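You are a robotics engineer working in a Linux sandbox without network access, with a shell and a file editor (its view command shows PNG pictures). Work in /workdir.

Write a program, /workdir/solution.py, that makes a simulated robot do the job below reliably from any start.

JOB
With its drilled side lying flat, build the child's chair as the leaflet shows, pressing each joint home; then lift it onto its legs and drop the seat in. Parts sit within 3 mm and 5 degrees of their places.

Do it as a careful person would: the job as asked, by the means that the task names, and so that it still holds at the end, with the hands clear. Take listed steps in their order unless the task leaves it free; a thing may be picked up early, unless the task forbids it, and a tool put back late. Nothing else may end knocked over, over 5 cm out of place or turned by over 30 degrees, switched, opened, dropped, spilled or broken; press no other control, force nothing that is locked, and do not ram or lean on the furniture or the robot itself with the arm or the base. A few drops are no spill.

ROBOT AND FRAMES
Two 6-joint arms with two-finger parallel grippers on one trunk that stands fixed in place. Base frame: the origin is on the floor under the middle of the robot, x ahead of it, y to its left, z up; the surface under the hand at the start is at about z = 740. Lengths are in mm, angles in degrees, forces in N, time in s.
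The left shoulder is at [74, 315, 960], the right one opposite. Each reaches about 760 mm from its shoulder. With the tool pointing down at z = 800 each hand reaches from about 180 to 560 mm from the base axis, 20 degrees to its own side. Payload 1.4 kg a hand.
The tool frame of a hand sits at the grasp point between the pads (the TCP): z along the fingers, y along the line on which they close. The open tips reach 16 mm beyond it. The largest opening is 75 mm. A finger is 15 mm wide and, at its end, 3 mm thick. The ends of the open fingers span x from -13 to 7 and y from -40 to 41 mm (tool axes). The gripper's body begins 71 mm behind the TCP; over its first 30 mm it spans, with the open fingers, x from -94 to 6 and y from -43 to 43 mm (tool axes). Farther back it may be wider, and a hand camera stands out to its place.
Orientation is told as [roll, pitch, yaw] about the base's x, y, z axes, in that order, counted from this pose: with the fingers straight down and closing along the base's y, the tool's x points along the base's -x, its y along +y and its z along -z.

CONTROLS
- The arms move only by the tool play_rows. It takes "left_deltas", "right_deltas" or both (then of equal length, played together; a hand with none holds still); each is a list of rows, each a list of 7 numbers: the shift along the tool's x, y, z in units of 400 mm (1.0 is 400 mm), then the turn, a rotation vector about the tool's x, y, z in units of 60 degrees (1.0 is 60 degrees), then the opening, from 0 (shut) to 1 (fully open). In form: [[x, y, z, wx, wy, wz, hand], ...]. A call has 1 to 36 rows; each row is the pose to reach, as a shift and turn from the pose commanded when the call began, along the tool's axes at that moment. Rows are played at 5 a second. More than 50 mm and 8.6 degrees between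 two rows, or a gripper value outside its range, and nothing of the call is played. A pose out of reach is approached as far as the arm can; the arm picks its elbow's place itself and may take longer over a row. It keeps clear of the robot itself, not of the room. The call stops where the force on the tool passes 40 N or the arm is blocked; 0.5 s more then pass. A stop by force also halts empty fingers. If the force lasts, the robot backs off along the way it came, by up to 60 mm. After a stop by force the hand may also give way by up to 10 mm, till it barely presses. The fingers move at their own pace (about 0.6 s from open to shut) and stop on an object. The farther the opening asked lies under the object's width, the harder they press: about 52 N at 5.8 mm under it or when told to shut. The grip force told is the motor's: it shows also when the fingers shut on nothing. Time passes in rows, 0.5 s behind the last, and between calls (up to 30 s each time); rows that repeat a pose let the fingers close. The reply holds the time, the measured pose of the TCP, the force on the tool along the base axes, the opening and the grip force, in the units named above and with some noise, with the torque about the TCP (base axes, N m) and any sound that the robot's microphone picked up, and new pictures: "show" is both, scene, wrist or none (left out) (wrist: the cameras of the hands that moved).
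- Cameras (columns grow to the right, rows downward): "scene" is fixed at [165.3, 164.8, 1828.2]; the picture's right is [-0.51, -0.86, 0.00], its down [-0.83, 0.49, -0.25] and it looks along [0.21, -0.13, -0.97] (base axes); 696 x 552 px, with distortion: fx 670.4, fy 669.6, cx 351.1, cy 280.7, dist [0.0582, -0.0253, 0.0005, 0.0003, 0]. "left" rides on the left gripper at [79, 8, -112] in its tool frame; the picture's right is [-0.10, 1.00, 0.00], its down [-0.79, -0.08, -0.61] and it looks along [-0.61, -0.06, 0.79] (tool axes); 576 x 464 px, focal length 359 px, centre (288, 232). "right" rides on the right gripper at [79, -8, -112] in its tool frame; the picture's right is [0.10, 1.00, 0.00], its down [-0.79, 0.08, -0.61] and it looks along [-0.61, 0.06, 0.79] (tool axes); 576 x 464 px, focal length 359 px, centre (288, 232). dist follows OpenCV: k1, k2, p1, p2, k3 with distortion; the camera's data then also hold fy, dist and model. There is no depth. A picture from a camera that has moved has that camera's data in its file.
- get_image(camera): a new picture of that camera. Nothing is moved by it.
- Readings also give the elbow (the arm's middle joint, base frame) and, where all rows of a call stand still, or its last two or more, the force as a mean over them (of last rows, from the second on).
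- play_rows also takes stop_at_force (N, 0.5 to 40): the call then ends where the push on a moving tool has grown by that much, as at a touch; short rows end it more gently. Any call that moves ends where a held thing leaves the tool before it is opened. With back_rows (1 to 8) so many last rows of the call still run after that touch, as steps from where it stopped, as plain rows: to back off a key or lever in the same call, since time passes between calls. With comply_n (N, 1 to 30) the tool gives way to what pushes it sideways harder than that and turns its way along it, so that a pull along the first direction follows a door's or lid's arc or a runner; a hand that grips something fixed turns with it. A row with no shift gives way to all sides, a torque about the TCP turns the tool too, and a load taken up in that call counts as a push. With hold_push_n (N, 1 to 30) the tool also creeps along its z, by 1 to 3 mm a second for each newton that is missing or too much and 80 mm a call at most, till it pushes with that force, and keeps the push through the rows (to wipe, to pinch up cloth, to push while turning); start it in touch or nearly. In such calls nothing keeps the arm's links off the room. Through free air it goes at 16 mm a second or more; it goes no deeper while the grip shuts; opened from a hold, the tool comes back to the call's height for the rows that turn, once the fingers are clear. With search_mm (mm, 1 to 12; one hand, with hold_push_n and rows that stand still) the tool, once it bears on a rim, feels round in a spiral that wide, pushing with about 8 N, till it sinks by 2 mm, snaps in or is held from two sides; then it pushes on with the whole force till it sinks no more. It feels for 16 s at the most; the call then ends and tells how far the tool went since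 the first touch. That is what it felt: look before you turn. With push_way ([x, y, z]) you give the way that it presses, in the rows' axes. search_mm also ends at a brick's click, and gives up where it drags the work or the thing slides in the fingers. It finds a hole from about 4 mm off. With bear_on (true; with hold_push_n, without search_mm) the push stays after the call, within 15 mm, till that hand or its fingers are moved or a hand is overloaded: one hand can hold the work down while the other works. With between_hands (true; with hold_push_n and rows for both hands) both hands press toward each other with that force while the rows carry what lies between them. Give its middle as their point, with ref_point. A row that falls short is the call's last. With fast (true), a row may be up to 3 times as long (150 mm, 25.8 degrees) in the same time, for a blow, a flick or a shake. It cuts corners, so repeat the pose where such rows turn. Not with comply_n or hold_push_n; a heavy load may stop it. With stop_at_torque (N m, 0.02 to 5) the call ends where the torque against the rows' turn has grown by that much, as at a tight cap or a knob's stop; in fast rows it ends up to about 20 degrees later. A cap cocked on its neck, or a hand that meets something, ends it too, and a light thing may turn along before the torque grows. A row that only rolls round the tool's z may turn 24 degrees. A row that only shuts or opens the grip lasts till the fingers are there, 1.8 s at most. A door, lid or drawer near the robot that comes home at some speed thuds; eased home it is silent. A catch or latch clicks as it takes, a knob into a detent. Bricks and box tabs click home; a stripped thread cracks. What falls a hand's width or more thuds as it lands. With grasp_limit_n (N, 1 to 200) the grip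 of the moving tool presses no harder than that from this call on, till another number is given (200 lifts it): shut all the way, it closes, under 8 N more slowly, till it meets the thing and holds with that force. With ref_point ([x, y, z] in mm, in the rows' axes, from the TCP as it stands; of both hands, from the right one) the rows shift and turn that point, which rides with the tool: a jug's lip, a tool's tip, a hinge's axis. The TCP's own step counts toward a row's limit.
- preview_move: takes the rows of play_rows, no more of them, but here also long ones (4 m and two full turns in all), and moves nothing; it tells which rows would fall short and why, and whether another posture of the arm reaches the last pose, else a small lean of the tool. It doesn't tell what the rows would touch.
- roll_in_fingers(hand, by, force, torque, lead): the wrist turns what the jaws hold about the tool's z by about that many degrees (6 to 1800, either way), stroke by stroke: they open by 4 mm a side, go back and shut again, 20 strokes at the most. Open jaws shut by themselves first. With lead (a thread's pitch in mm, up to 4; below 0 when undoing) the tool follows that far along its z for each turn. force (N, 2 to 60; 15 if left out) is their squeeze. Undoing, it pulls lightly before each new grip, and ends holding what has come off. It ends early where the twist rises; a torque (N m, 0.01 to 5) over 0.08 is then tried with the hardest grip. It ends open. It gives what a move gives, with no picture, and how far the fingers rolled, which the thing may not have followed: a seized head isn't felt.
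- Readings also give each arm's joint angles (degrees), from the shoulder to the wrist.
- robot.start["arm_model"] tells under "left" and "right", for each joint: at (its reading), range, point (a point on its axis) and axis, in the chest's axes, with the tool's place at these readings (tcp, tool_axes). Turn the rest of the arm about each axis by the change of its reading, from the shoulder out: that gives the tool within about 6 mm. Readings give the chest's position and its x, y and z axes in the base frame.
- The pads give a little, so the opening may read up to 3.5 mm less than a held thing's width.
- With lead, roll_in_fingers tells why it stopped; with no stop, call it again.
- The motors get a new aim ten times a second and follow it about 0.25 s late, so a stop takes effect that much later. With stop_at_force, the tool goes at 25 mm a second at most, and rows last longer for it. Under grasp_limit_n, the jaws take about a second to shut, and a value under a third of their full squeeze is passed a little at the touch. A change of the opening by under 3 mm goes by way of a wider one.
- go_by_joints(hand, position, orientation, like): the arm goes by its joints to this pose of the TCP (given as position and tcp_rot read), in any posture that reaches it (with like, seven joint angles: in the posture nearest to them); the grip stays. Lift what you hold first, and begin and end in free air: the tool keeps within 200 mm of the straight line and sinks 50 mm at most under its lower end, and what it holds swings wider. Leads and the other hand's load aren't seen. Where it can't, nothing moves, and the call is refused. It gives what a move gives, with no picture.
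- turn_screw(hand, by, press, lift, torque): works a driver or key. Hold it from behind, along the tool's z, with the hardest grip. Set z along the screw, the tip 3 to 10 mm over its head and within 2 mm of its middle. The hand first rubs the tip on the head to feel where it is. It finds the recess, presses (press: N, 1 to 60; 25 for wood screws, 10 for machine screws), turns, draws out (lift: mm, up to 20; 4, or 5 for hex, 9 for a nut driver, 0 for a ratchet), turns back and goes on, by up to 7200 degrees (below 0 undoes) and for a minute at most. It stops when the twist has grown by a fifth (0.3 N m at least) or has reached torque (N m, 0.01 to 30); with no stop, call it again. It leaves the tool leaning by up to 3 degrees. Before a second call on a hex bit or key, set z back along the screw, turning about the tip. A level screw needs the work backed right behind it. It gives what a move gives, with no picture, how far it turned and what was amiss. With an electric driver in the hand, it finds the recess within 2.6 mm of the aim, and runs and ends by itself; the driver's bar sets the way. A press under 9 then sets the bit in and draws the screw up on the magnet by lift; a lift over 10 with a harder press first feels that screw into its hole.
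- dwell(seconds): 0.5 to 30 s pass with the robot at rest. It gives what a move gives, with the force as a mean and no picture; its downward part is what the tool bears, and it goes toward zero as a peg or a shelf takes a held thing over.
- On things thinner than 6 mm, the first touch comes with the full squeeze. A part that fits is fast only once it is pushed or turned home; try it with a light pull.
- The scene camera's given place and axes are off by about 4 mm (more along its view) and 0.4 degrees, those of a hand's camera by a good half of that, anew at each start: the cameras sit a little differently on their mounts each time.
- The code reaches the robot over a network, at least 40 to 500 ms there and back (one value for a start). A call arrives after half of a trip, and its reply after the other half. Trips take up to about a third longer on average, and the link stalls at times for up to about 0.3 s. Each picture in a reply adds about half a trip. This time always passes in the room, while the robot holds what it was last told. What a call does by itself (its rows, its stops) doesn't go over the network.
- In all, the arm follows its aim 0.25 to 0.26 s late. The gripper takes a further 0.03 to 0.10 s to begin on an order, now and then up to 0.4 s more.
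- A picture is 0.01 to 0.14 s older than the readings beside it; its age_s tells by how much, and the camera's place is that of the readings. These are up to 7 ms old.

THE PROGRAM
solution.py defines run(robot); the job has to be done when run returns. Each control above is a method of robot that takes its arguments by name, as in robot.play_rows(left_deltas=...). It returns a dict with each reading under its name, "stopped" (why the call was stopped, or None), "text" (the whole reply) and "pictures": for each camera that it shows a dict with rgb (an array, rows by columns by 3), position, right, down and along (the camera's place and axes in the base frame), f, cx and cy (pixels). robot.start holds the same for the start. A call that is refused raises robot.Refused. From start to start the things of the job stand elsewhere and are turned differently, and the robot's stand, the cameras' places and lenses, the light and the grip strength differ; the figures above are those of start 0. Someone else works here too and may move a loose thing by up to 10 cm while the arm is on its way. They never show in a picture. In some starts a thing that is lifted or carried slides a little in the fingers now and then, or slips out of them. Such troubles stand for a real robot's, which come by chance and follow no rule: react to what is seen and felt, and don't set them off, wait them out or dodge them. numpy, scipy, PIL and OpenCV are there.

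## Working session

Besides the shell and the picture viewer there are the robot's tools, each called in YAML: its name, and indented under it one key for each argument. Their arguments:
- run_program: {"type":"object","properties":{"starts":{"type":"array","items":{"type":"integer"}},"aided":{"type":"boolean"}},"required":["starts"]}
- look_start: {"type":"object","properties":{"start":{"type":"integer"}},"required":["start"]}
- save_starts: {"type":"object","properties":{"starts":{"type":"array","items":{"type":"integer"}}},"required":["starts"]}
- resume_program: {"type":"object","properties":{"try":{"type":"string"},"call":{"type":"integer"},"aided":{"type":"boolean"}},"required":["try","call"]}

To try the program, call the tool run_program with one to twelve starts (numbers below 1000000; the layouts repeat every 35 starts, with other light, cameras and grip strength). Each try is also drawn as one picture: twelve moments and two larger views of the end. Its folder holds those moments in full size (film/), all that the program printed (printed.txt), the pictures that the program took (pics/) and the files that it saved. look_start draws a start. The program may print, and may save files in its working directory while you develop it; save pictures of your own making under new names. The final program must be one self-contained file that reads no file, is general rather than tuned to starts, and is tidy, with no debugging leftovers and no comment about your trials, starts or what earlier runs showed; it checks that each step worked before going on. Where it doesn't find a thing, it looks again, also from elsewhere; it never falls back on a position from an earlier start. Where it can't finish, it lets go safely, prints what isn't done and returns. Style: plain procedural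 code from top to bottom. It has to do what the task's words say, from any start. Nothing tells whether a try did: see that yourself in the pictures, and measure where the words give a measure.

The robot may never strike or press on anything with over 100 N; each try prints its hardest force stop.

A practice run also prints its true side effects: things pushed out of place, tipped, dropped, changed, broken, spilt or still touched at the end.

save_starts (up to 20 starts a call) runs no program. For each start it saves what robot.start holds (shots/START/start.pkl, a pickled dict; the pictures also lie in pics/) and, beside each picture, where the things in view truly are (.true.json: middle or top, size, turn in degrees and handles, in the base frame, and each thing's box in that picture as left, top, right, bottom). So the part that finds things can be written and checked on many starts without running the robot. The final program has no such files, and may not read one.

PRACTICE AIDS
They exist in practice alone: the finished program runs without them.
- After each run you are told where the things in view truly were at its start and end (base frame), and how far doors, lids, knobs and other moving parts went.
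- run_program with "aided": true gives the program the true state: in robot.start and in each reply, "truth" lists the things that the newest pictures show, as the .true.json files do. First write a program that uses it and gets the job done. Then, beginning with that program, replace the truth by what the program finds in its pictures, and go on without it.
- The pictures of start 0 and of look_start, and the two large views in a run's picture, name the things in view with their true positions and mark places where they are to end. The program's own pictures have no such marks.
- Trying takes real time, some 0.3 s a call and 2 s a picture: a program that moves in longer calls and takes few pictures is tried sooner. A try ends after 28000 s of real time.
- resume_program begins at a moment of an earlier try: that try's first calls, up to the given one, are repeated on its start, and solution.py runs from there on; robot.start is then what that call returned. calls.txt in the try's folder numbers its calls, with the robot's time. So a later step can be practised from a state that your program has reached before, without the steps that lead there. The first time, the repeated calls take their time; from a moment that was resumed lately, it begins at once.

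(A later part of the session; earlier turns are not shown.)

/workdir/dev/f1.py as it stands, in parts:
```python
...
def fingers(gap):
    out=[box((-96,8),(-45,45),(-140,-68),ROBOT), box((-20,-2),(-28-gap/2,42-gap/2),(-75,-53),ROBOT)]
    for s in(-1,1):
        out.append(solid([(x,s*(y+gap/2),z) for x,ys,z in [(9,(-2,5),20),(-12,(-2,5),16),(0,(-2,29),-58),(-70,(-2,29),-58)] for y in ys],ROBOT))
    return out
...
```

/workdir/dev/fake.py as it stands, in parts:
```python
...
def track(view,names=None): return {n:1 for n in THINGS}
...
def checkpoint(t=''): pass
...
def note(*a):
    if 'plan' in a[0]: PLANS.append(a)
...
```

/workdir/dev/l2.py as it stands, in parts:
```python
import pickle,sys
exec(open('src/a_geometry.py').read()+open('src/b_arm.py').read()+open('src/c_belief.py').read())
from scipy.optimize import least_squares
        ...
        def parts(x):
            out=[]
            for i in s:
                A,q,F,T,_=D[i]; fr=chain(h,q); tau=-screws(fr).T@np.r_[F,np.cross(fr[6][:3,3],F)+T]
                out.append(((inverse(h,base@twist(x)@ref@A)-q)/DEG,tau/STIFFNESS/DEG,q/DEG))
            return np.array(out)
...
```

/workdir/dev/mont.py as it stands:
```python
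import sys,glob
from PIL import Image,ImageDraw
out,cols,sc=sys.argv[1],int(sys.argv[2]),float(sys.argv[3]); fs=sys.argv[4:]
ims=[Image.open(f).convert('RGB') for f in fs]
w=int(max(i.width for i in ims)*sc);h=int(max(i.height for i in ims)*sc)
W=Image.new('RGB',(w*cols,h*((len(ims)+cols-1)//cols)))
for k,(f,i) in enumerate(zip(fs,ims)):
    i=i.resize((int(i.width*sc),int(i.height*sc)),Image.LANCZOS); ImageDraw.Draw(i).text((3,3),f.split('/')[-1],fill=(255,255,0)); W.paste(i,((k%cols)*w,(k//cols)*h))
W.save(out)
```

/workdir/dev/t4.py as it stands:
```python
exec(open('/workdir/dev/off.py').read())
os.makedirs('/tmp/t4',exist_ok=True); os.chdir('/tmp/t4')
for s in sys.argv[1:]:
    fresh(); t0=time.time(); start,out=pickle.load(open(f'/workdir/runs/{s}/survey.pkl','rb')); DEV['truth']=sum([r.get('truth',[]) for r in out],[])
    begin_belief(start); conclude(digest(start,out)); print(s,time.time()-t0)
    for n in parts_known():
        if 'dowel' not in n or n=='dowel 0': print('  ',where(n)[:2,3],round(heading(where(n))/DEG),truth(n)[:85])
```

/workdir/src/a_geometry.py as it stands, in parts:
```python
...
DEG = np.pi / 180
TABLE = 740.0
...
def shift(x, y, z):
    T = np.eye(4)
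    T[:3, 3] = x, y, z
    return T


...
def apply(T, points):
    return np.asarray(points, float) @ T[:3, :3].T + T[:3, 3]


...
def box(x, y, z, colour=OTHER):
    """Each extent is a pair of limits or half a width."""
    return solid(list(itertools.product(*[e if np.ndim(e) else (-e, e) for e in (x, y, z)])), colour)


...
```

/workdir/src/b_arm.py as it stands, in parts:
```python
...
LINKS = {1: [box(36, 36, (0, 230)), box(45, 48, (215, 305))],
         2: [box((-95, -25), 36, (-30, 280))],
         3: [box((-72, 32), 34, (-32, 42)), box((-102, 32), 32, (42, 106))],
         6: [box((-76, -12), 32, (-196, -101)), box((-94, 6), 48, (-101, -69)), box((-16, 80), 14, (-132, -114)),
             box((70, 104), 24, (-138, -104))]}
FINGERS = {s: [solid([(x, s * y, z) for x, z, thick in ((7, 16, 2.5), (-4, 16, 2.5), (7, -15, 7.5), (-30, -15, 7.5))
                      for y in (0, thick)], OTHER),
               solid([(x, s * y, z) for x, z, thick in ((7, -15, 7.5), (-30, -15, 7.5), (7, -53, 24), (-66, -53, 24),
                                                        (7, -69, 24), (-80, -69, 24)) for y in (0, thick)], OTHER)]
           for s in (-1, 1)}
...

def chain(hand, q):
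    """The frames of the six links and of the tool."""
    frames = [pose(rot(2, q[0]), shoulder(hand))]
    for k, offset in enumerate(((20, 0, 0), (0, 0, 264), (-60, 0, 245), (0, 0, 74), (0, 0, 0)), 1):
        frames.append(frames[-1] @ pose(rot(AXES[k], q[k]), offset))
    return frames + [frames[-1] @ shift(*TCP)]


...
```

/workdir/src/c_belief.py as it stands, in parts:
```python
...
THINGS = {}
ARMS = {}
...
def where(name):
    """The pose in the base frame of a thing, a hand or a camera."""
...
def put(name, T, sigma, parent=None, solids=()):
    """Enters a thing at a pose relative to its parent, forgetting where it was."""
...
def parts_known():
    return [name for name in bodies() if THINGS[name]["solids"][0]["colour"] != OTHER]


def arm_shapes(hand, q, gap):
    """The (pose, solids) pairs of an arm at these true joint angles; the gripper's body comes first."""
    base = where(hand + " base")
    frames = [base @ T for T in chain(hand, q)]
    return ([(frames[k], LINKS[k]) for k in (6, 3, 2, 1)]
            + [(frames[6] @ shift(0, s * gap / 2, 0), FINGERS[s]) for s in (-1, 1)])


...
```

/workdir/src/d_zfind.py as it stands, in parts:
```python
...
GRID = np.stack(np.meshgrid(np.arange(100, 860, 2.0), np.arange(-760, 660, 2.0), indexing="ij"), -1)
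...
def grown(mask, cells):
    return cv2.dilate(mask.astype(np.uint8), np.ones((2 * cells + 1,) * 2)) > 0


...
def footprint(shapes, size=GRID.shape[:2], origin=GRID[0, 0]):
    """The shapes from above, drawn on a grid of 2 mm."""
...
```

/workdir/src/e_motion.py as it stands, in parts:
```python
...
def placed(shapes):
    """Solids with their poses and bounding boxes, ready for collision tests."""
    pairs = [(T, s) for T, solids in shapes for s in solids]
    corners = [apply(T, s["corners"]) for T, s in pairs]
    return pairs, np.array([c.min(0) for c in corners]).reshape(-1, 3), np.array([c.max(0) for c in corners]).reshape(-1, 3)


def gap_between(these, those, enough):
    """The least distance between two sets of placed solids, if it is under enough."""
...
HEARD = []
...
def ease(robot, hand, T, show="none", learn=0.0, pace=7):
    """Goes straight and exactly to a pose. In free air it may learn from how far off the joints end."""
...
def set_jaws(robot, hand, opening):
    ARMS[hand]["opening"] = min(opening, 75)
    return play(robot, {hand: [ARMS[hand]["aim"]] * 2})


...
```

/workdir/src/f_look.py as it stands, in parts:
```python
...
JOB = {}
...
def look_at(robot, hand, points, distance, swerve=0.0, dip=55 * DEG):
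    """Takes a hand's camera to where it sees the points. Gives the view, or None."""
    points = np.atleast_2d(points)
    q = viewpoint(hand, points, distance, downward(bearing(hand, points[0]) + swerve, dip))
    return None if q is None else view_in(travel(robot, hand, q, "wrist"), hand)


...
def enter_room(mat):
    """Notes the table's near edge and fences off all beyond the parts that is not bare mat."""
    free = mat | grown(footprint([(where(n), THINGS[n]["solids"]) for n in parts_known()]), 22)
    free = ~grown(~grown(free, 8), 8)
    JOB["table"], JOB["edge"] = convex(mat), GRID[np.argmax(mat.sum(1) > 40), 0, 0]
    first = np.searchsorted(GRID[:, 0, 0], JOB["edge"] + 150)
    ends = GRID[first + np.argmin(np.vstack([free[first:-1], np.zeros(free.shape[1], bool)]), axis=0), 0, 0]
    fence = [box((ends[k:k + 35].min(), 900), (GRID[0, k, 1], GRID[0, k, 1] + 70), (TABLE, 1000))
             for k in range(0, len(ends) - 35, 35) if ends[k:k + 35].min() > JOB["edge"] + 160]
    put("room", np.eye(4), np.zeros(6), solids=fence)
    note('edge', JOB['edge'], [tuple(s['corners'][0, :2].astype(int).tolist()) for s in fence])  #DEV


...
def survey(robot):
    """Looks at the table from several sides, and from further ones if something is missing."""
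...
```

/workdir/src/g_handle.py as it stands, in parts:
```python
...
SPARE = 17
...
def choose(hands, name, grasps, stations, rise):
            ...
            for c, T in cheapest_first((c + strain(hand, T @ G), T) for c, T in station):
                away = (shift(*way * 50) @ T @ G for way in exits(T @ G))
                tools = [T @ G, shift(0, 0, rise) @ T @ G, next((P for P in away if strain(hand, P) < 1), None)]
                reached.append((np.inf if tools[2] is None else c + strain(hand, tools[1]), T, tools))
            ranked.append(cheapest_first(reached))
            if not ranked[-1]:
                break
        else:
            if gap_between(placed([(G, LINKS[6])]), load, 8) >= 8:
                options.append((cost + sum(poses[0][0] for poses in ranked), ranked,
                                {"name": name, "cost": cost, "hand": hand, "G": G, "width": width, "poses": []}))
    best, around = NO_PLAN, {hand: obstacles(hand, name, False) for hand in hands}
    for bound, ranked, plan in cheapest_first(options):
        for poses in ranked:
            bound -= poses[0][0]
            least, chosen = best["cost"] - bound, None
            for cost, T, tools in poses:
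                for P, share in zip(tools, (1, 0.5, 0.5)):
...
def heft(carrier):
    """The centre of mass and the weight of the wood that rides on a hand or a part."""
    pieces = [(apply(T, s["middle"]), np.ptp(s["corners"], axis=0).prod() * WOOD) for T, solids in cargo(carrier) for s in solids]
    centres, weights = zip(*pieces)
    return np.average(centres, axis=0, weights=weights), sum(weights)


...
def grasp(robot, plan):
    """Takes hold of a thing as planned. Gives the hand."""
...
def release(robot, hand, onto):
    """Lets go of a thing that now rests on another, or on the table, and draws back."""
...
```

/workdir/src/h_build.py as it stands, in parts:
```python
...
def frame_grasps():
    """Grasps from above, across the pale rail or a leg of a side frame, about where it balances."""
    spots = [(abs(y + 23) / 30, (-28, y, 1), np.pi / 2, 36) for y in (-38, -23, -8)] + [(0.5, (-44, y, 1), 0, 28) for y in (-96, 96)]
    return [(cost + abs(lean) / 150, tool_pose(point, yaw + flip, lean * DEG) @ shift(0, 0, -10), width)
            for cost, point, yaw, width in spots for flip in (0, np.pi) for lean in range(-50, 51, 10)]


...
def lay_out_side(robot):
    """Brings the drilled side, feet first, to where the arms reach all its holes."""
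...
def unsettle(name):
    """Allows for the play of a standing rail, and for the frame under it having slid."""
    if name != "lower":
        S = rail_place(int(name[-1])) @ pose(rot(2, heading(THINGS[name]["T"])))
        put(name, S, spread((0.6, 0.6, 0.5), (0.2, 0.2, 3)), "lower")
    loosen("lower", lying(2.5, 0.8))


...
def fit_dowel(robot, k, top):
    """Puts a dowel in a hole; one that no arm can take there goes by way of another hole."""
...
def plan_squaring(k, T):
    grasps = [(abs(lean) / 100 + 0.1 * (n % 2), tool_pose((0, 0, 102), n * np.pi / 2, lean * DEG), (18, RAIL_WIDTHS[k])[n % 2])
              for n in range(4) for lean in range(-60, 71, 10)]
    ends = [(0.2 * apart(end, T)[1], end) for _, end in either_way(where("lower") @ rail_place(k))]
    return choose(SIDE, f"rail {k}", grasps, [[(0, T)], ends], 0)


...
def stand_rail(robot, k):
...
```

View /workdir/v/m.png

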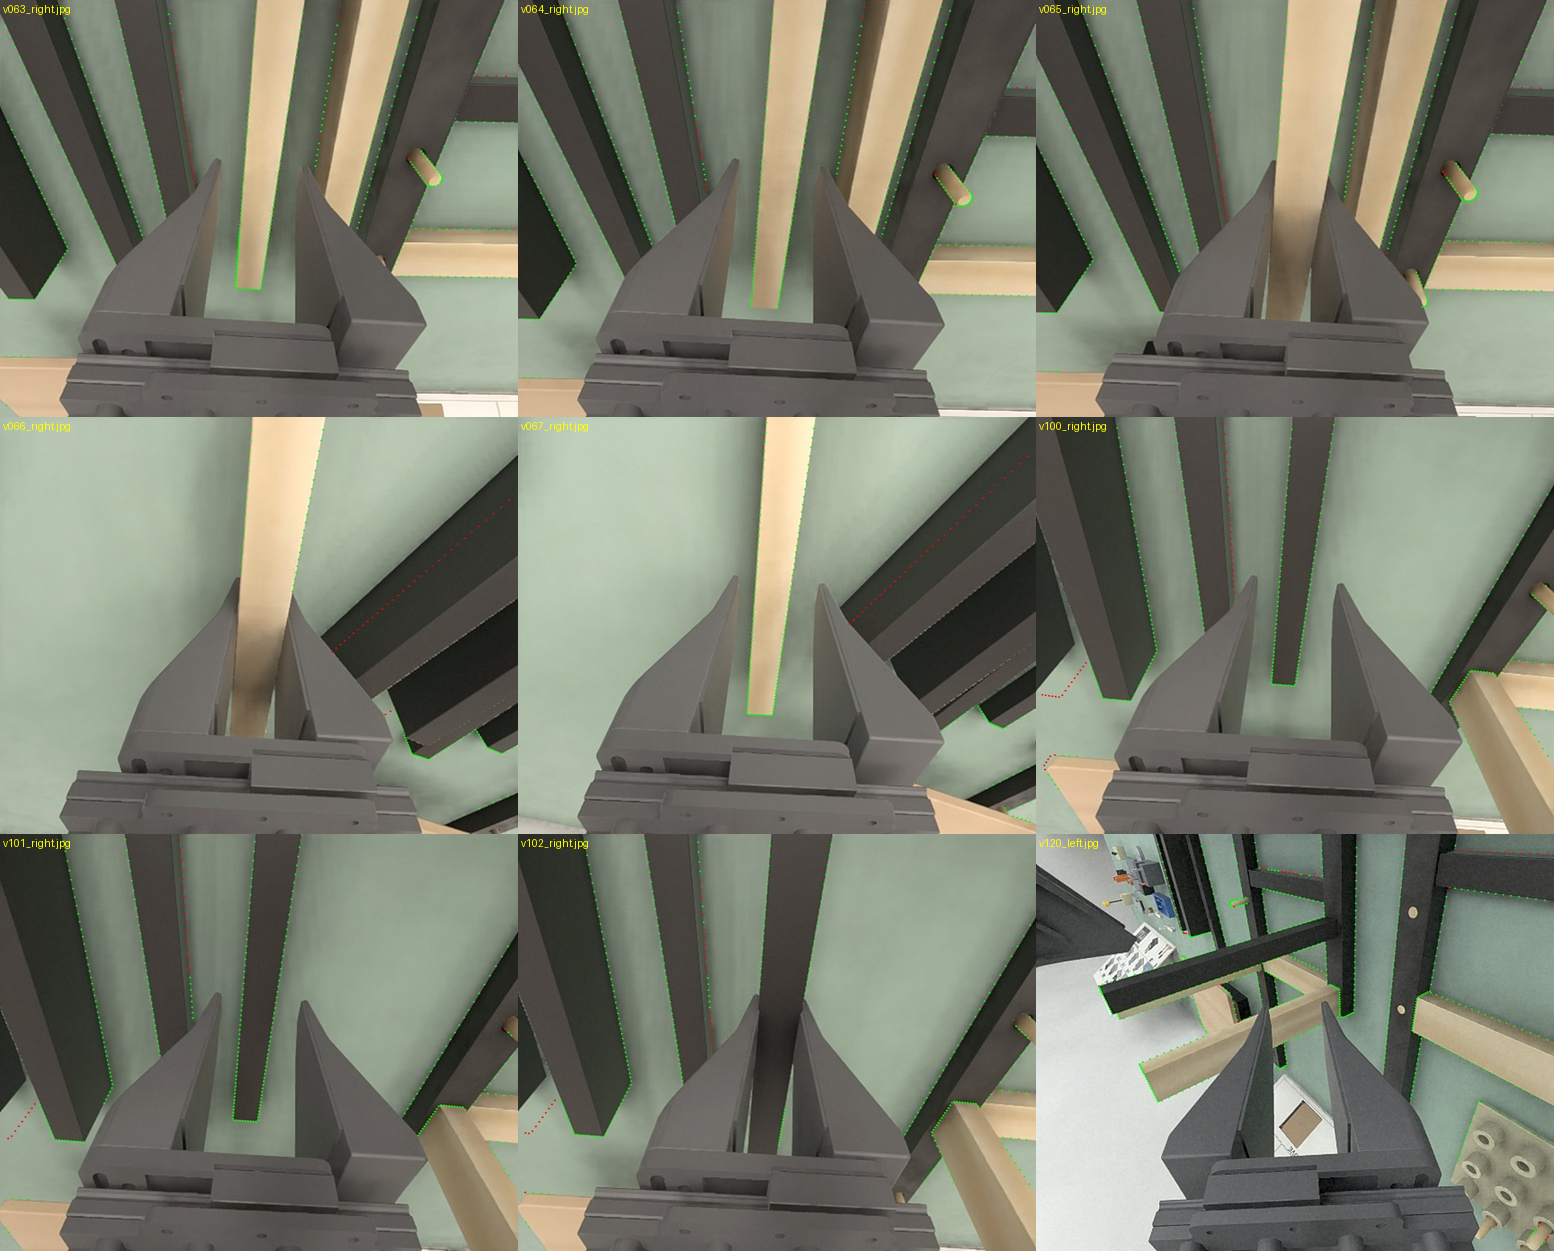

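View /workdir/runs/019_start5/film.png

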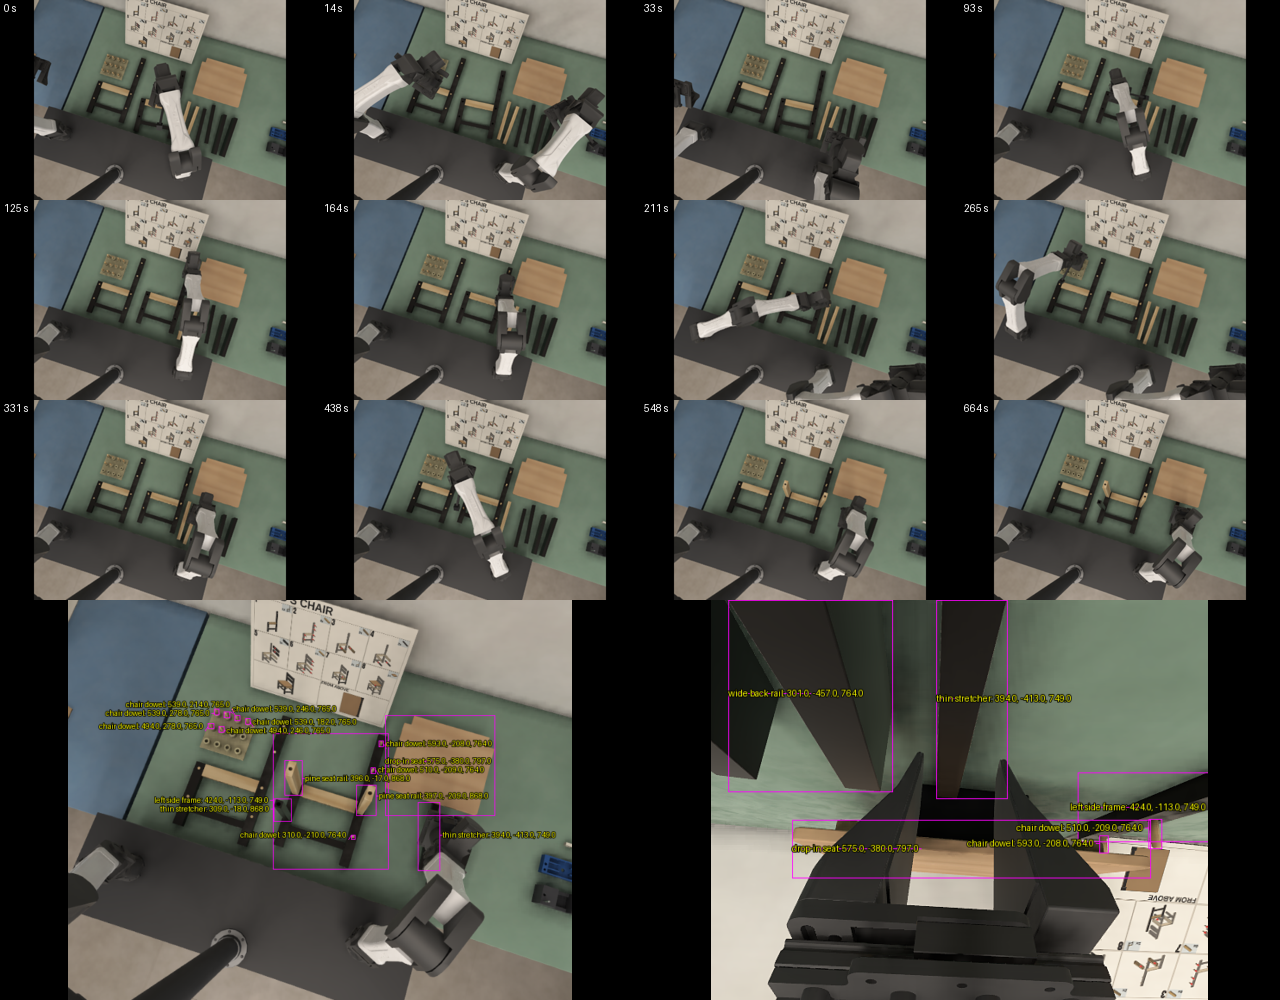

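```bash
cd /workdir; python3 - <<'F'
import re
def sub(f,a,b):
    s=open(f).read(); assert s.count(a)==1,(f,a,s.count(a)); open(f,'w').write(s.replace(a,b))
sub('src/h_build.py','(0.5, (-44, y, 1), 0, 28)','(0.5, (-64, y, 1), 0, 28)')
sub('src/g_handle.py','''            if gap_between(placed([(G, LINKS[6])]), load, 8) >= 8:
''','''            if gap_between(placed([(G, LINKS[6])]), load, 8) >= 8 and gap_between(placed(fingers(G, width + SPARE)), load, 5) >= 5:
''')
sub('src/c_belief.py','''    return ([(frames[k], LINKS[k]) for k in (6, 3, 2, 1)]
            + [(frames[6] @ shift(0, s * gap / 2, 0), FINGERS[s]) for s in (-1, 1)])
''','''    return [(frames[k], LINKS[k]) for k in (6, 3, 2, 1)] + fingers(frames[6], gap)
''')
sub('src/b_arm.py','''def chain(hand, q):''','''def fingers(T, gap):
    return [(T @ shift(0, s * gap / 2, 0), FINGERS[s]) for s in (-1, 1)]


def chain(hand, q):''')
sub('src/f_look.py','''    put("room", np.eye(4), np.zeros(6), solids=fence)
''','''    used, foreign = GRID[0, parts.any(0), 1], GRID[0, ~free[first - 40:first + 80].all(0), 1]
    fence += [box((JOB["edge"], 900), y, (TABLE, TABLE + 70))
              for y in ((-900, max(foreign[foreign < used[0]], default=-760)), (min(foreign[foreign > used[-1]], default=660), 900))]
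    put("room", np.eye(4), np.zeros(6), solids=fence)
''')
sub('src/f_look.py','''    free = mat | grown(footprint([(where(n), THINGS[n]["solids"]) for n in parts_known()]), 22)
    free = ~grown(~grown(free, 8), 8)
''','''    parts = grown(footprint([(where(n), THINGS[n]["solids"]) for n in parts_known()]), 22)
    free = ~grown(~grown(mat | parts, 8), 8)
''')
sub('src/f_look.py',"[tuple(s['corners'][0, :2].astype(int).tolist()) for s in fence])","[tuple(s['corners'][0, :2].astype(int).tolist()) for s in fence], fence[-2]['corners'][-1, 1])")
F
cat > dev/sub.py <<'F'
def sub(f,a,b):
    f='/workdir/'+f; s=open(f).read(); assert s.count(a)==1,(f,a,s.count(a)); open(f,'w').write(s.replace(a,b))
F
python3 dev/t4.py 019_start0 019_start5 019_start16 019_start24 >/dev/null; grep edge /tmp/t4/notes.txt
cat > dev/e11.py <<'F'
def main(robot):
    survey(robot); checkpoint('surveyed')
    lay_out_side(robot); checkpoint('laid')
    fit_dowel(robot,4,False)
    stand_rail(robot,4); checkpoint('stood')
    name='rail 4'
    for h in (3,5,8,12,18):
        if 'snap' in HEARD: break
        plan=plan_squaring(4,where(name))
        if h==3: hand=grasp(robot,plan); T0=where(hand)
        else: set_jaws(robot,hand,0)
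        ARMS[hand]['burden']=heft(hand)
        T1=where(hand)
        ease(robot,hand,shift(0,0,h)@T1,learn=0.5); ease(robot,hand,shift(0,0,h)@T1)
        note('DROP',(where(hand)-T1)[2,3]); print('drop',(where(hand)-T1)[2,3].round(1))
        set_jaws(robot,hand,plan['width']+SPARE); ARMS[hand]['burden']=(np.zeros(3),0.)
        print(HEARD)
        ease(robot,hand,T0,learn=0.5)
    # look at the seat from low down
    release(robot,hand,'lower'); unsettle(name)
    for sw,dip in ((0,10),(-40,12),(35,12)):
        v=look_at(robot,'right',apply(where('seat'),[(-112,0,-12),(-112,-100,-5)]),200,sw*DEG,dip*DEG)
        if v: track(v); checkpoint('seat view')
F
dev/mk.sh e11.py
```

```text
[0s c0] edge 148.0 [(858, -620), (858, -550), (858, -480), (858, -410), (858, -340), (858, -270), (858, -200), (858, -130), (656, -60), (654, 10), (652, 80), (650, 150), (648, 220), (648, 290), (648, 360), (858, 430), (148, -900), (148, 522)] -628.0
[0s c0] edge 136.0 [(838, -690), (838, -620), (838, -550), (838, -480), (838, -410), (838, -340), (644, -270), (644, -200), (646, -130), (646, -60), (646, 10), (646, 80), (648, 150), (838, 220), (840, 290), (136, -900), (136, 412)] -740.0
[0s c0] edge 240.0 [(858, -550), (858, -480), (858, -410), (858, -340), (858, -270), (858, -200), (806, -130), (756, -60), (754, 10), (752, 80), (750, 150), (748, 220), (748, 290), (858, 360), (858, 430), (858, 500), (240, -900), (240, 572)] -576.0
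[0s c0] edge 148.0 [(858, -620), (858, -550), (858, -480), (858, -410), (858, -340), (858, -270), (858, -200), (632, -130), (628, -60), (626, 10), (626, 80), (642, 150), (618, 220), (618, 290), (858, 360), (858, 430), (148, -900), (148, 518)] -628.0
```

run_program:
  starts: [0,24,7,12]
  aided: true

```text
start 0: the program ran to its end; ended at 204 s after 56 calls; force stops 0; side effects: none; picture: runs/020_start0/film.png
truly, at the start (base frame, mm): left side frame middle [422.0, 3.0, 749.0], turned -87.0 degrees; chair dowel middle [449.0, 378.0, 765.0], turned -90.0 degrees; chair dowel middle [449.0, 346.0, 765.0], turned -90.0 degrees; chair dowel middle [449.0, 314.0, 765.0], turned -90.0 degrees; chair dowel middle [449.0, 282.0, 765.0], turned -90.0 degrees; chair dowel middle [494.0, 378.0, 765.0], turned -90.0 degrees; chair dowel middle [494.0, 346.0, 765.0], turned -90.0 degrees; chair dowel middle [494.0, 314.0, 765.0], turned -90.0 degrees; chair dowel middle [494.0, 282.0, 765.0], turned -90.0 degrees; chair dowel middle [539.0, 378.0, 765.0], turned -90.0 degrees; chair dowel middle [539.0, 346.0, 765.0], turned -90.0 degrees; chair dowel middle [539.0, 314.0, 765.0], turned -90.0 degrees; chair dowel middle [539.0, 282.0, 765.0], turned -90.0 degrees; drop-in seat middle [575.0, -280.0, 797.0], turned -90.0 degrees; pine seat rail middle [303.0, -159.0, 758.0], turned -93.0 degrees; pine seat rail middle [302.0, -206.0, 758.0], turned -87.0 degrees
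truly, at the end (base frame, mm): left side frame middle [382.0, -9.0, 749.0], turned -90.0 degrees; chair dowel middle [449.0, 378.0, 765.0], turned -90.0 degrees; chair dowel middle [449.0, 346.0, 765.0], turned -90.0 degrees; chair dowel middle [449.0, 314.0, 765.0], turned -90.0 degrees; chair dowel middle [494.0, 378.0, 765.0], turned -90.0 degrees; chair dowel middle [494.0, 346.0, 765.0], turned -90.0 degrees; chair dowel middle [494.0, 314.0, 765.0], turned -90.0 degrees; chair dowel middle [494.0, 282.0, 765.0], turned -90.0 degrees; chair dowel middle [539.0, 378.0, 765.0], turned -90.0 degrees; chair dowel middle [539.0, 346.0, 765.0], turned -90.0 degrees; chair dowel middle [539.0, 314.0, 765.0], turned -90.0 degrees; chair dowel middle [539.0, 282.0, 765.0], turned -90.0 degrees; drop-in seat middle [575.0, -280.0, 797.0], turned -90.0 degrees; pine seat rail middle [303.0, -159.0, 758.0], turned -93.0 degrees; pine seat rail middle [302.0, -206.0, 758.0], turned -87.0 degrees; thin stretcher middle [327.0, -255.0, 749.0], turned -95.0 degrees
Traceback (most recent call last):
  File "solution.py", line 1710, in run
    try: main(Logged(robot))
         ~~~~^^^^^^^^^^^^^^^
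  File "solution.py", line 1692, in main
    if h==3: hand=grasp(robot,plan); T0=where(hand)
                  ~~~~~^^^^^^^^^^^^
  File "solution.py", line 1311, in grasp
    raise Mishap(f"{name} is not where it was")
<run_path>.Mishap: rail 4 is not where it was

start 24: the program ran to its end; ended at 282 s after 88 calls; force stops 0; side effects: none; picture: runs/020_start24/film.png
truly, at the start (base frame, mm): left side frame middle [373.0, -1.0, 749.0], turned 94.0 degrees; chair dowel middle [449.0, 378.0, 765.0], turned -90.0 degrees; chair dowel middle [449.0, 346.0, 765.0], turned -90.0 degrees; chair dowel middle [449.0, 314.0, 765.0], turned -90.0 degrees; chair dowel middle [449.0, 282.0, 765.0], turned -90.0 degrees; chair dowel middle [494.0, 378.0, 765.0], turned -90.0 degrees; chair dowel middle [494.0, 346.0, 765.0], turned -90.0 degrees; chair dowel middle [494.0, 314.0, 765.0], turned -90.0 degrees; chair dowel middle [494.0, 282.0, 765.0], turned -90.0 degrees; chair dowel middle [539.0, 378.0, 765.0], turned -90.0 degrees; chair dowel middle [539.0, 346.0, 765.0], turned -90.0 degrees; chair dowel middle [539.0, 314.0, 765.0], turned -90.0 degrees; chair dowel middle [539.0, 282.0, 765.0], turned -90.0 degrees; drop-in seat middle [575.0, -280.0, 797.0], turned -90.0 degrees; pine seat rail middle [315.0, -164.0, 758.0], turned -93.0 degrees; pine seat rail middle [288.0, -209.0, 758.0], turned -93.0 degrees
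truly, at the end (base frame, mm): left side frame middle [379.0, 6.0, 749.0], turned -83.0 degrees; chair dowel middle [449.0, 378.0, 765.0], turned -90.0 degrees; chair dowel middle [449.0, 346.0, 765.0], turned -90.0 degrees; chair dowel middle [449.0, 314.0, 765.0], turned -90.0 degrees; chair dowel middle [494.0, 378.0, 765.0], turned -90.0 degrees; chair dowel middle [494.0, 346.0, 765.0], turned -90.0 degrees; chair dowel middle [494.0, 314.0, 765.0], turned -90.0 degrees; chair dowel middle [494.0, 282.0, 765.0], turned -90.0 degrees; chair dowel middle [539.0, 378.0, 765.0], turned -90.0 degrees; chair dowel middle [539.0, 346.0, 765.0], turned -90.0 degrees; chair dowel middle [539.0, 314.0, 765.0], turned -90.0 degrees; chair dowel middle [539.0, 282.0, 765.0], turned -90.0 degrees; drop-in seat middle [575.0, -280.0, 797.0], turned -90.0 degrees; pine seat rail middle [315.0, -164.0, 758.0], turned -93.0 degrees; pine seat rail middle [288.0, -209.0, 758.0], turned -93.0 degrees; thin stretcher middle [304.0, -261.0, 749.0], turned -88.0 degrees
drop 4.4
[]
drop 4.3
[]
drop 9.6
[]
drop 13.1
[]
drop 17.7
[]

start 7: the program ran to its end; ended at 243 s after 80 calls; force stops 0; side effects: none; picture: runs/020_start7/film.png
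truly, at the start (base frame, mm): left side frame middle [417.0, -89.0, 749.0], turned -87.0 degrees; chair dowel middle [449.0, 278.0, 765.0], turned -90.0 degrees; chair dowel middle [449.0, 246.0, 765.0], turned -90.0 degrees; chair dowel middle [449.0, 214.0, 765.0], turned -90.0 degrees; chair dowel middle [449.0, 182.0, 765.0], turned -90.0 degrees; chair dowel middle [494.0, 278.0, 765.0], turned -90.0 degrees; chair dowel middle [494.0, 246.0, 765.0], turned -90.0 degrees; chair dowel middle [494.0, 214.0, 765.0], turned -90.0 degrees; chair dowel middle [494.0, 182.0, 765.0], turned -90.0 degrees; chair dowel middle [539.0, 278.0, 765.0], turned -90.0 degrees; chair dowel middle [539.0, 246.0, 765.0], turned -90.0 degrees; chair dowel middle [539.0, 214.0, 765.0], turned -90.0 degrees; chair dowel middle [539.0, 182.0, 765.0], turned -90.0 degrees; drop-in seat middle [575.0, -380.0, 797.0], turned -90.0 degrees; pine seat rail middle [333.0, -262.0, 758.0], turned -88.0 degrees; pine seat rail middle [315.0, -312.0, 758.0], turned -90.0 degrees
truly, at the end (base frame, mm): left side frame middle [416.0, -89.0, 749.0], turned -87.0 degrees; chair dowel middle [449.0, 278.0, 765.0], turned -90.0 degrees; chair dowel middle [449.0, 246.0, 765.0], turned -90.0 degrees; chair dowel middle [449.0, 214.0, 765.0], turned -90.0 degrees; chair dowel middle [494.0, 278.0, 765.0], turned -90.0 degrees; chair dowel middle [494.0, 246.0, 765.0], turned -90.0 degrees; chair dowel middle [494.0, 214.0, 765.0], turned -90.0 degrees; chair dowel middle [494.0, 182.0, 765.0], turned -90.0 degrees; chair dowel middle [539.0, 278.0, 765.0], turned -90.0 degrees; chair dowel middle [539.0, 246.0, 765.0], turned -90.0 degrees; chair dowel middle [539.0, 214.0, 765.0], turned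 -90.0 degrees; chair dowel middle [539.0, 182.0, 765.0], turned -90.0 degrees; drop-in seat middle [575.0, -380.0, 797.0], turned -90.0 degrees; pine seat rail middle [333.0, -262.0, 758.0], turned -88.0 degrees; pine seat rail middle [315.0, -312.0, 758.0], turned -90.0 degrees; thin stretcher middle [298.0, -362.0, 749.0], turned -92.0 degrees
drop 2.2
[]
drop 4.6
[]
drop 6.5
[]
drop 11.6
[]
drop 16.5
[]

start 12: the program ran to its end; ended at 287 s after 96 calls; force stops 0; side effects: none; picture: runs/020_start12/film.png
truly, at the start (base frame, mm): left side frame middle [479.0, -42.0, 749.0], turned -96.0 degrees; chair dowel middle [549.0, 328.0, 765.0], turned -90.0 degrees; chair dowel middle [549.0, 296.0, 765.0], turned -90.0 degrees; chair dowel middle [549.0, 264.0, 765.0], turned -90.0 degrees; chair dowel middle [549.0, 232.0, 765.0], turned -90.0 degrees; chair dowel middle [594.0, 328.0, 765.0], turned -90.0 degrees; chair dowel middle [594.0, 296.0, 765.0], turned -90.0 degrees; chair dowel middle [594.0, 264.0, 765.0], turned -90.0 degrees; chair dowel middle [594.0, 232.0, 765.0], turned -90.0 degrees; chair dowel middle [639.0, 328.0, 765.0], turned -90.0 degrees; chair dowel middle [639.0, 296.0, 765.0], turned -90.0 degrees; chair dowel middle [639.0, 264.0, 765.0], turned -90.0 degrees; chair dowel middle [639.0, 232.0, 765.0], turned -90.0 degrees; drop-in seat middle [675.0, -330.0, 797.0], turned -90.0 degrees; pine seat rail middle [405.0, -213.0, 758.0], turned -91.0 degrees; pine seat rail middle [396.0, -268.0, 758.0], turned -90.0 degrees
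truly, at the end (base frame, mm): left side frame middle [388.0, -29.0, 749.0], turned -91.0 degrees; chair dowel middle [549.0, 328.0, 765.0], turned -90.0 degrees; chair dowel middle [549.0, 296.0, 765.0], turned -90.0 degrees; chair dowel middle [549.0, 264.0, 765.0], turned -90.0 degrees; chair dowel middle [594.0, 328.0, 765.0], turned -90.0 degrees; chair dowel middle [594.0, 296.0, 765.0], turned -90.0 degrees; chair dowel middle [594.0, 264.0, 765.0], turned -90.0 degrees; chair dowel middle [594.0, 232.0, 765.0], turned -90.0 degrees; chair dowel middle [639.0, 328.0, 765.0], turned -90.0 degrees; chair dowel middle [639.0, 296.0, 765.0], turned -90.0 degrees; chair dowel middle [639.0, 264.0, 765.0], turned -90.0 degrees; chair dowel middle [639.0, 232.0, 765.0], turned -90.0 degrees; drop-in seat middle [675.0, -330.0, 797.0], turned -90.0 degrees; pine seat rail middle [405.0, -213.0, 758.0], turned -91.0 degrees; pine seat rail middle [396.0, -268.0, 758.0], turned -90.0 degrees; thin stretcher middle [448.0, -303.0, 749.0], turned -90.0 degrees
drop 1.9
[]
drop 5.0
[]
drop 8.6
[]
drop 13.7
[]
drop 16.6
['snap']
```

```bash
cd /workdir; grep -B12 Traceback runs/020_start0/notes.txt | cut -c1-200; for s in 24 7 12; do grep -B1 "seat view" runs/020_start$s/notes.txt | grep " view [0-9]"; done; a=$(ls runs/020_start0/v*.jpg | tail -3); b=$(ls runs/020_start24/v*.jpg | tail -3); c=$(ls runs/020_start12/v*.jpg | tail -3); python3 dev/mont.py v/m.png 3 0.7 $a $b $c
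```

```text
[176s c47] entered [-0.46  0.89 15.62] |-
[179s c48] ease right [-0.47  0.4   2.88] [ 0.21 -0.21 -0.19  0.55  0.24  0.47] bias [ 0.12 -0.19  0.13 -0.38 -0.06 -0.15] F [ 0.2  1.7 -1.4]
[179s c48] entered [-0.03  0.31  0.88] |-
[181s c49] ease right [ 0.08  0.02 -0.32] [ 0.05  0.05 -0.11  0.06 -0.11  0.09] bias [ 0.08 -0.07 -0.04 -0.08 -0.03 -0.09] F [ 0.3  1.  -0.5]
[184s c51]   view 37 right 8 rail 4:0.10
[184s c52]   view 38 left 0 
[184s c52] placed None [-0.   -0.    0.    0.   -0.   -0.09] |- |lower T[382, -9, 749] y-90 t0 d[ 0.4 -1.   0. ]
[184s c52] CHECKPOINT stood
[184s c52] plan rail 4 left 0.66 [ 0.77  0.   -0.64] [  0.   0. 102.] [-45.  33.  76.  19.  -0.  -2.] [-53.  47.  50.  46. -38. -43.]
[201s c55]   view 39 left 3 rail 4:0.68
[204s c56] ease left [-1.02  0.28  1.05] [-0.   -0.26  0.16  0.07 -0.07 -0.01] bias [ 0.09  0.08 -0.08 -0.14  0.12  0.07] F [-0.2  0.5  0. ]
[204s c56]   view 40 left 3 rail 4:0.45
[204s c56] Traceback (most recent call last):
[274s c86]   view 43 right 4 
[277s c87]   view 44 right 2 
[282s c88]   view 45 right 20 
[235s c78]   view 41 right 7 
[238s c79]   view 42 right 1 
[243s c80]   view 43 right 5 
[279s c94]   view 49 right 4 
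[282s c95]   view 50 right 2 
[287s c96]   view 51 right 12 tray:0.50 rail 3:0.67
```

View /workdir/v/m.png

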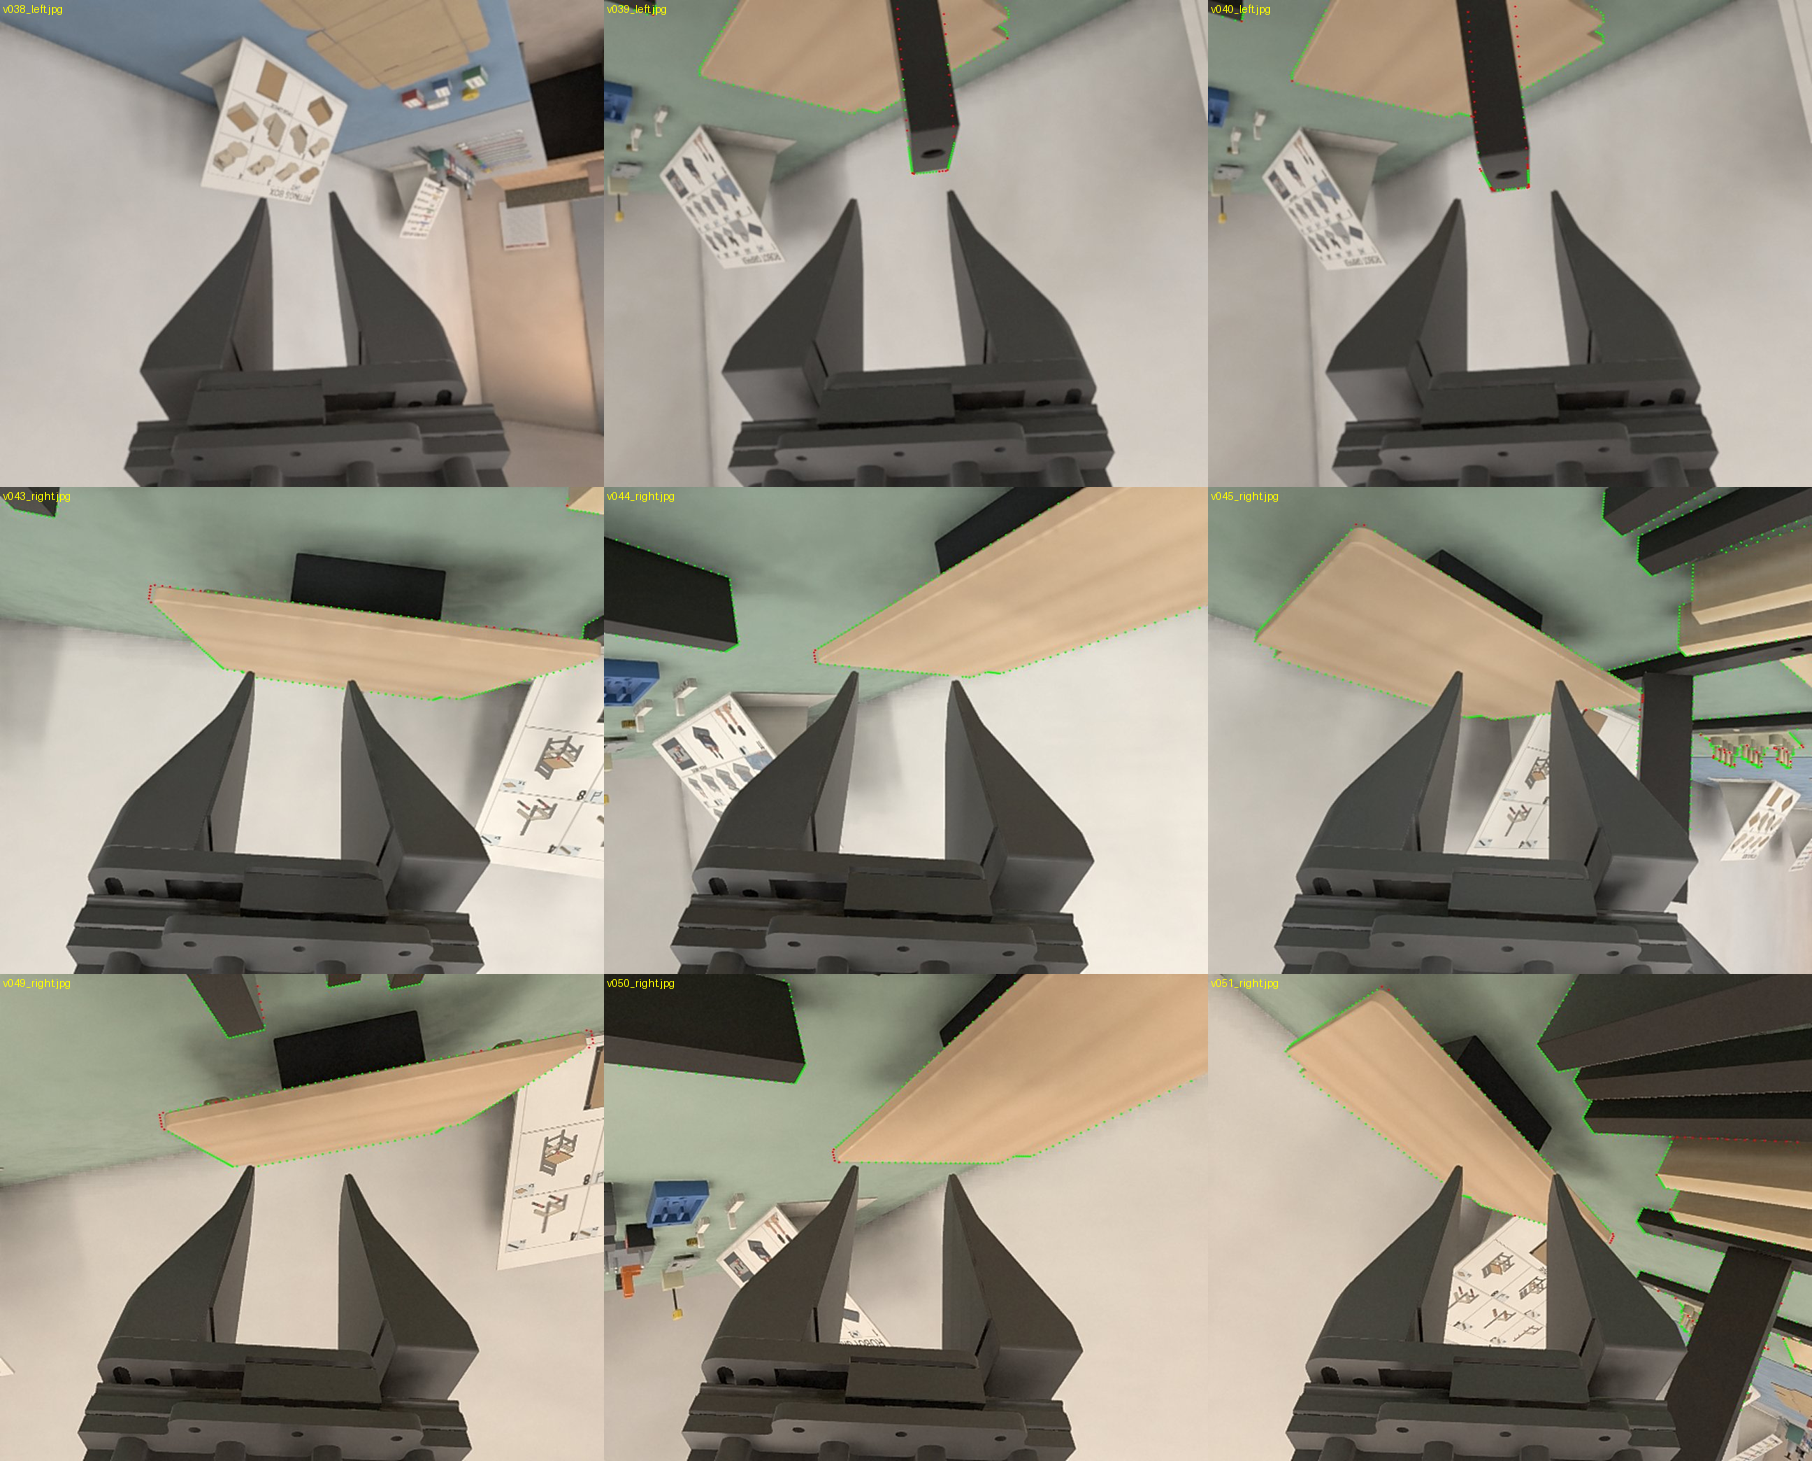

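```bash
cd /workdir; grep -A40 "plan rail" runs/020_start0/notes.txt | grep -v " ease " | cut -c1-200 | head -32; python3 dev/mont.py v/m.png 2 0.8 runs/020_start0/v03[679]*.jpg runs/020_start0/v040*.jpg
```

```text
[136s c35] plan rail 4 right 1.03 [ 0.91  0.   -0.42] [  0.   0. -30.] [ 48.  55.  89.  40.  63. -81.] [-26.  20. 138.  -3. -12. -23.]
[147s c37]   view 29 right 6 
[150s c38]   view 30 right 6 
[155s c40] grasped rail 4 17.3 |-
[157s c41]   view 31 right 6 rail 4:0.69
[157s c41] lifted |- [ 355.79 -426.03  812.06] [ 0.5 -0.8 -2.8] (array([ 27.44,   1.08, -12.65]), np.float64(1.026432))
[168s c43]   view 32 right 8 rail 4:1.00 rail 0:0.52
[168s c43]   view 33 right 8 rail 4:1.00 rail 0:0.52
[168s c44]   view 34 left 0 
[168s c44] look [ 1.08  2.15 50.99] [0.95 1.47 1.28] None None |- |lower T[382, -9, 749] y-90 t0 d[ 0.4 -0.7 -0. ]
[173s c45]   view 35 right 8 rail 4:1.00 rail 0:0.68
[173s c46]   view 36 left 0 
[173s c46] look [-0.35  0.27 30.02] [0.88 1.3  1.27] None None |- |lower T[382, -9, 749] y-90 t0 d[ 0.7 -0.8 -0. ]
[176s c47] entered [-0.46  0.89 15.62] |-
[179s c48] entered [-0.03  0.31  0.88] |-
[184s c51]   view 37 right 8 rail 4:0.10
[184s c52]   view 38 left 0 
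[184s c52] placed None [-0.   -0.    0.    0.   -0.   -0.09] |- |lower T[382, -9, 749] y-90 t0 d[ 0.4 -1.   0. ]
[184s c52] CHECKPOINT stood
[184s c52] plan rail 4 left 0.66 [ 0.77  0.   -0.64] [  0.   0. 102.] [-45.  33.  76.  19.  -0.  -2.] [-53.  47.  50.  46. -38. -43.]
[201s c55]   view 39 left 3 rail 4:0.68
[204s c56]   view 40 left 3 rail 4:0.45
[204s c56] Traceback (most recent call last):
  File "solution.py", line 1710, in run
    try: main(Logged(robot))
         ~~~~^^^^^^^^^^^^^^^
  File "solution.py", line 1692, in main
    if h==3: hand=grasp(robot,plan); T0=where(hand)
                  ~~~~~^^^^^^^^^^^^
  File "solution.py", line 1311, in grasp
    raise Mishap(f"{name} is not where it was")
<run_path>.Mishap: rail 4 is not where it was
```

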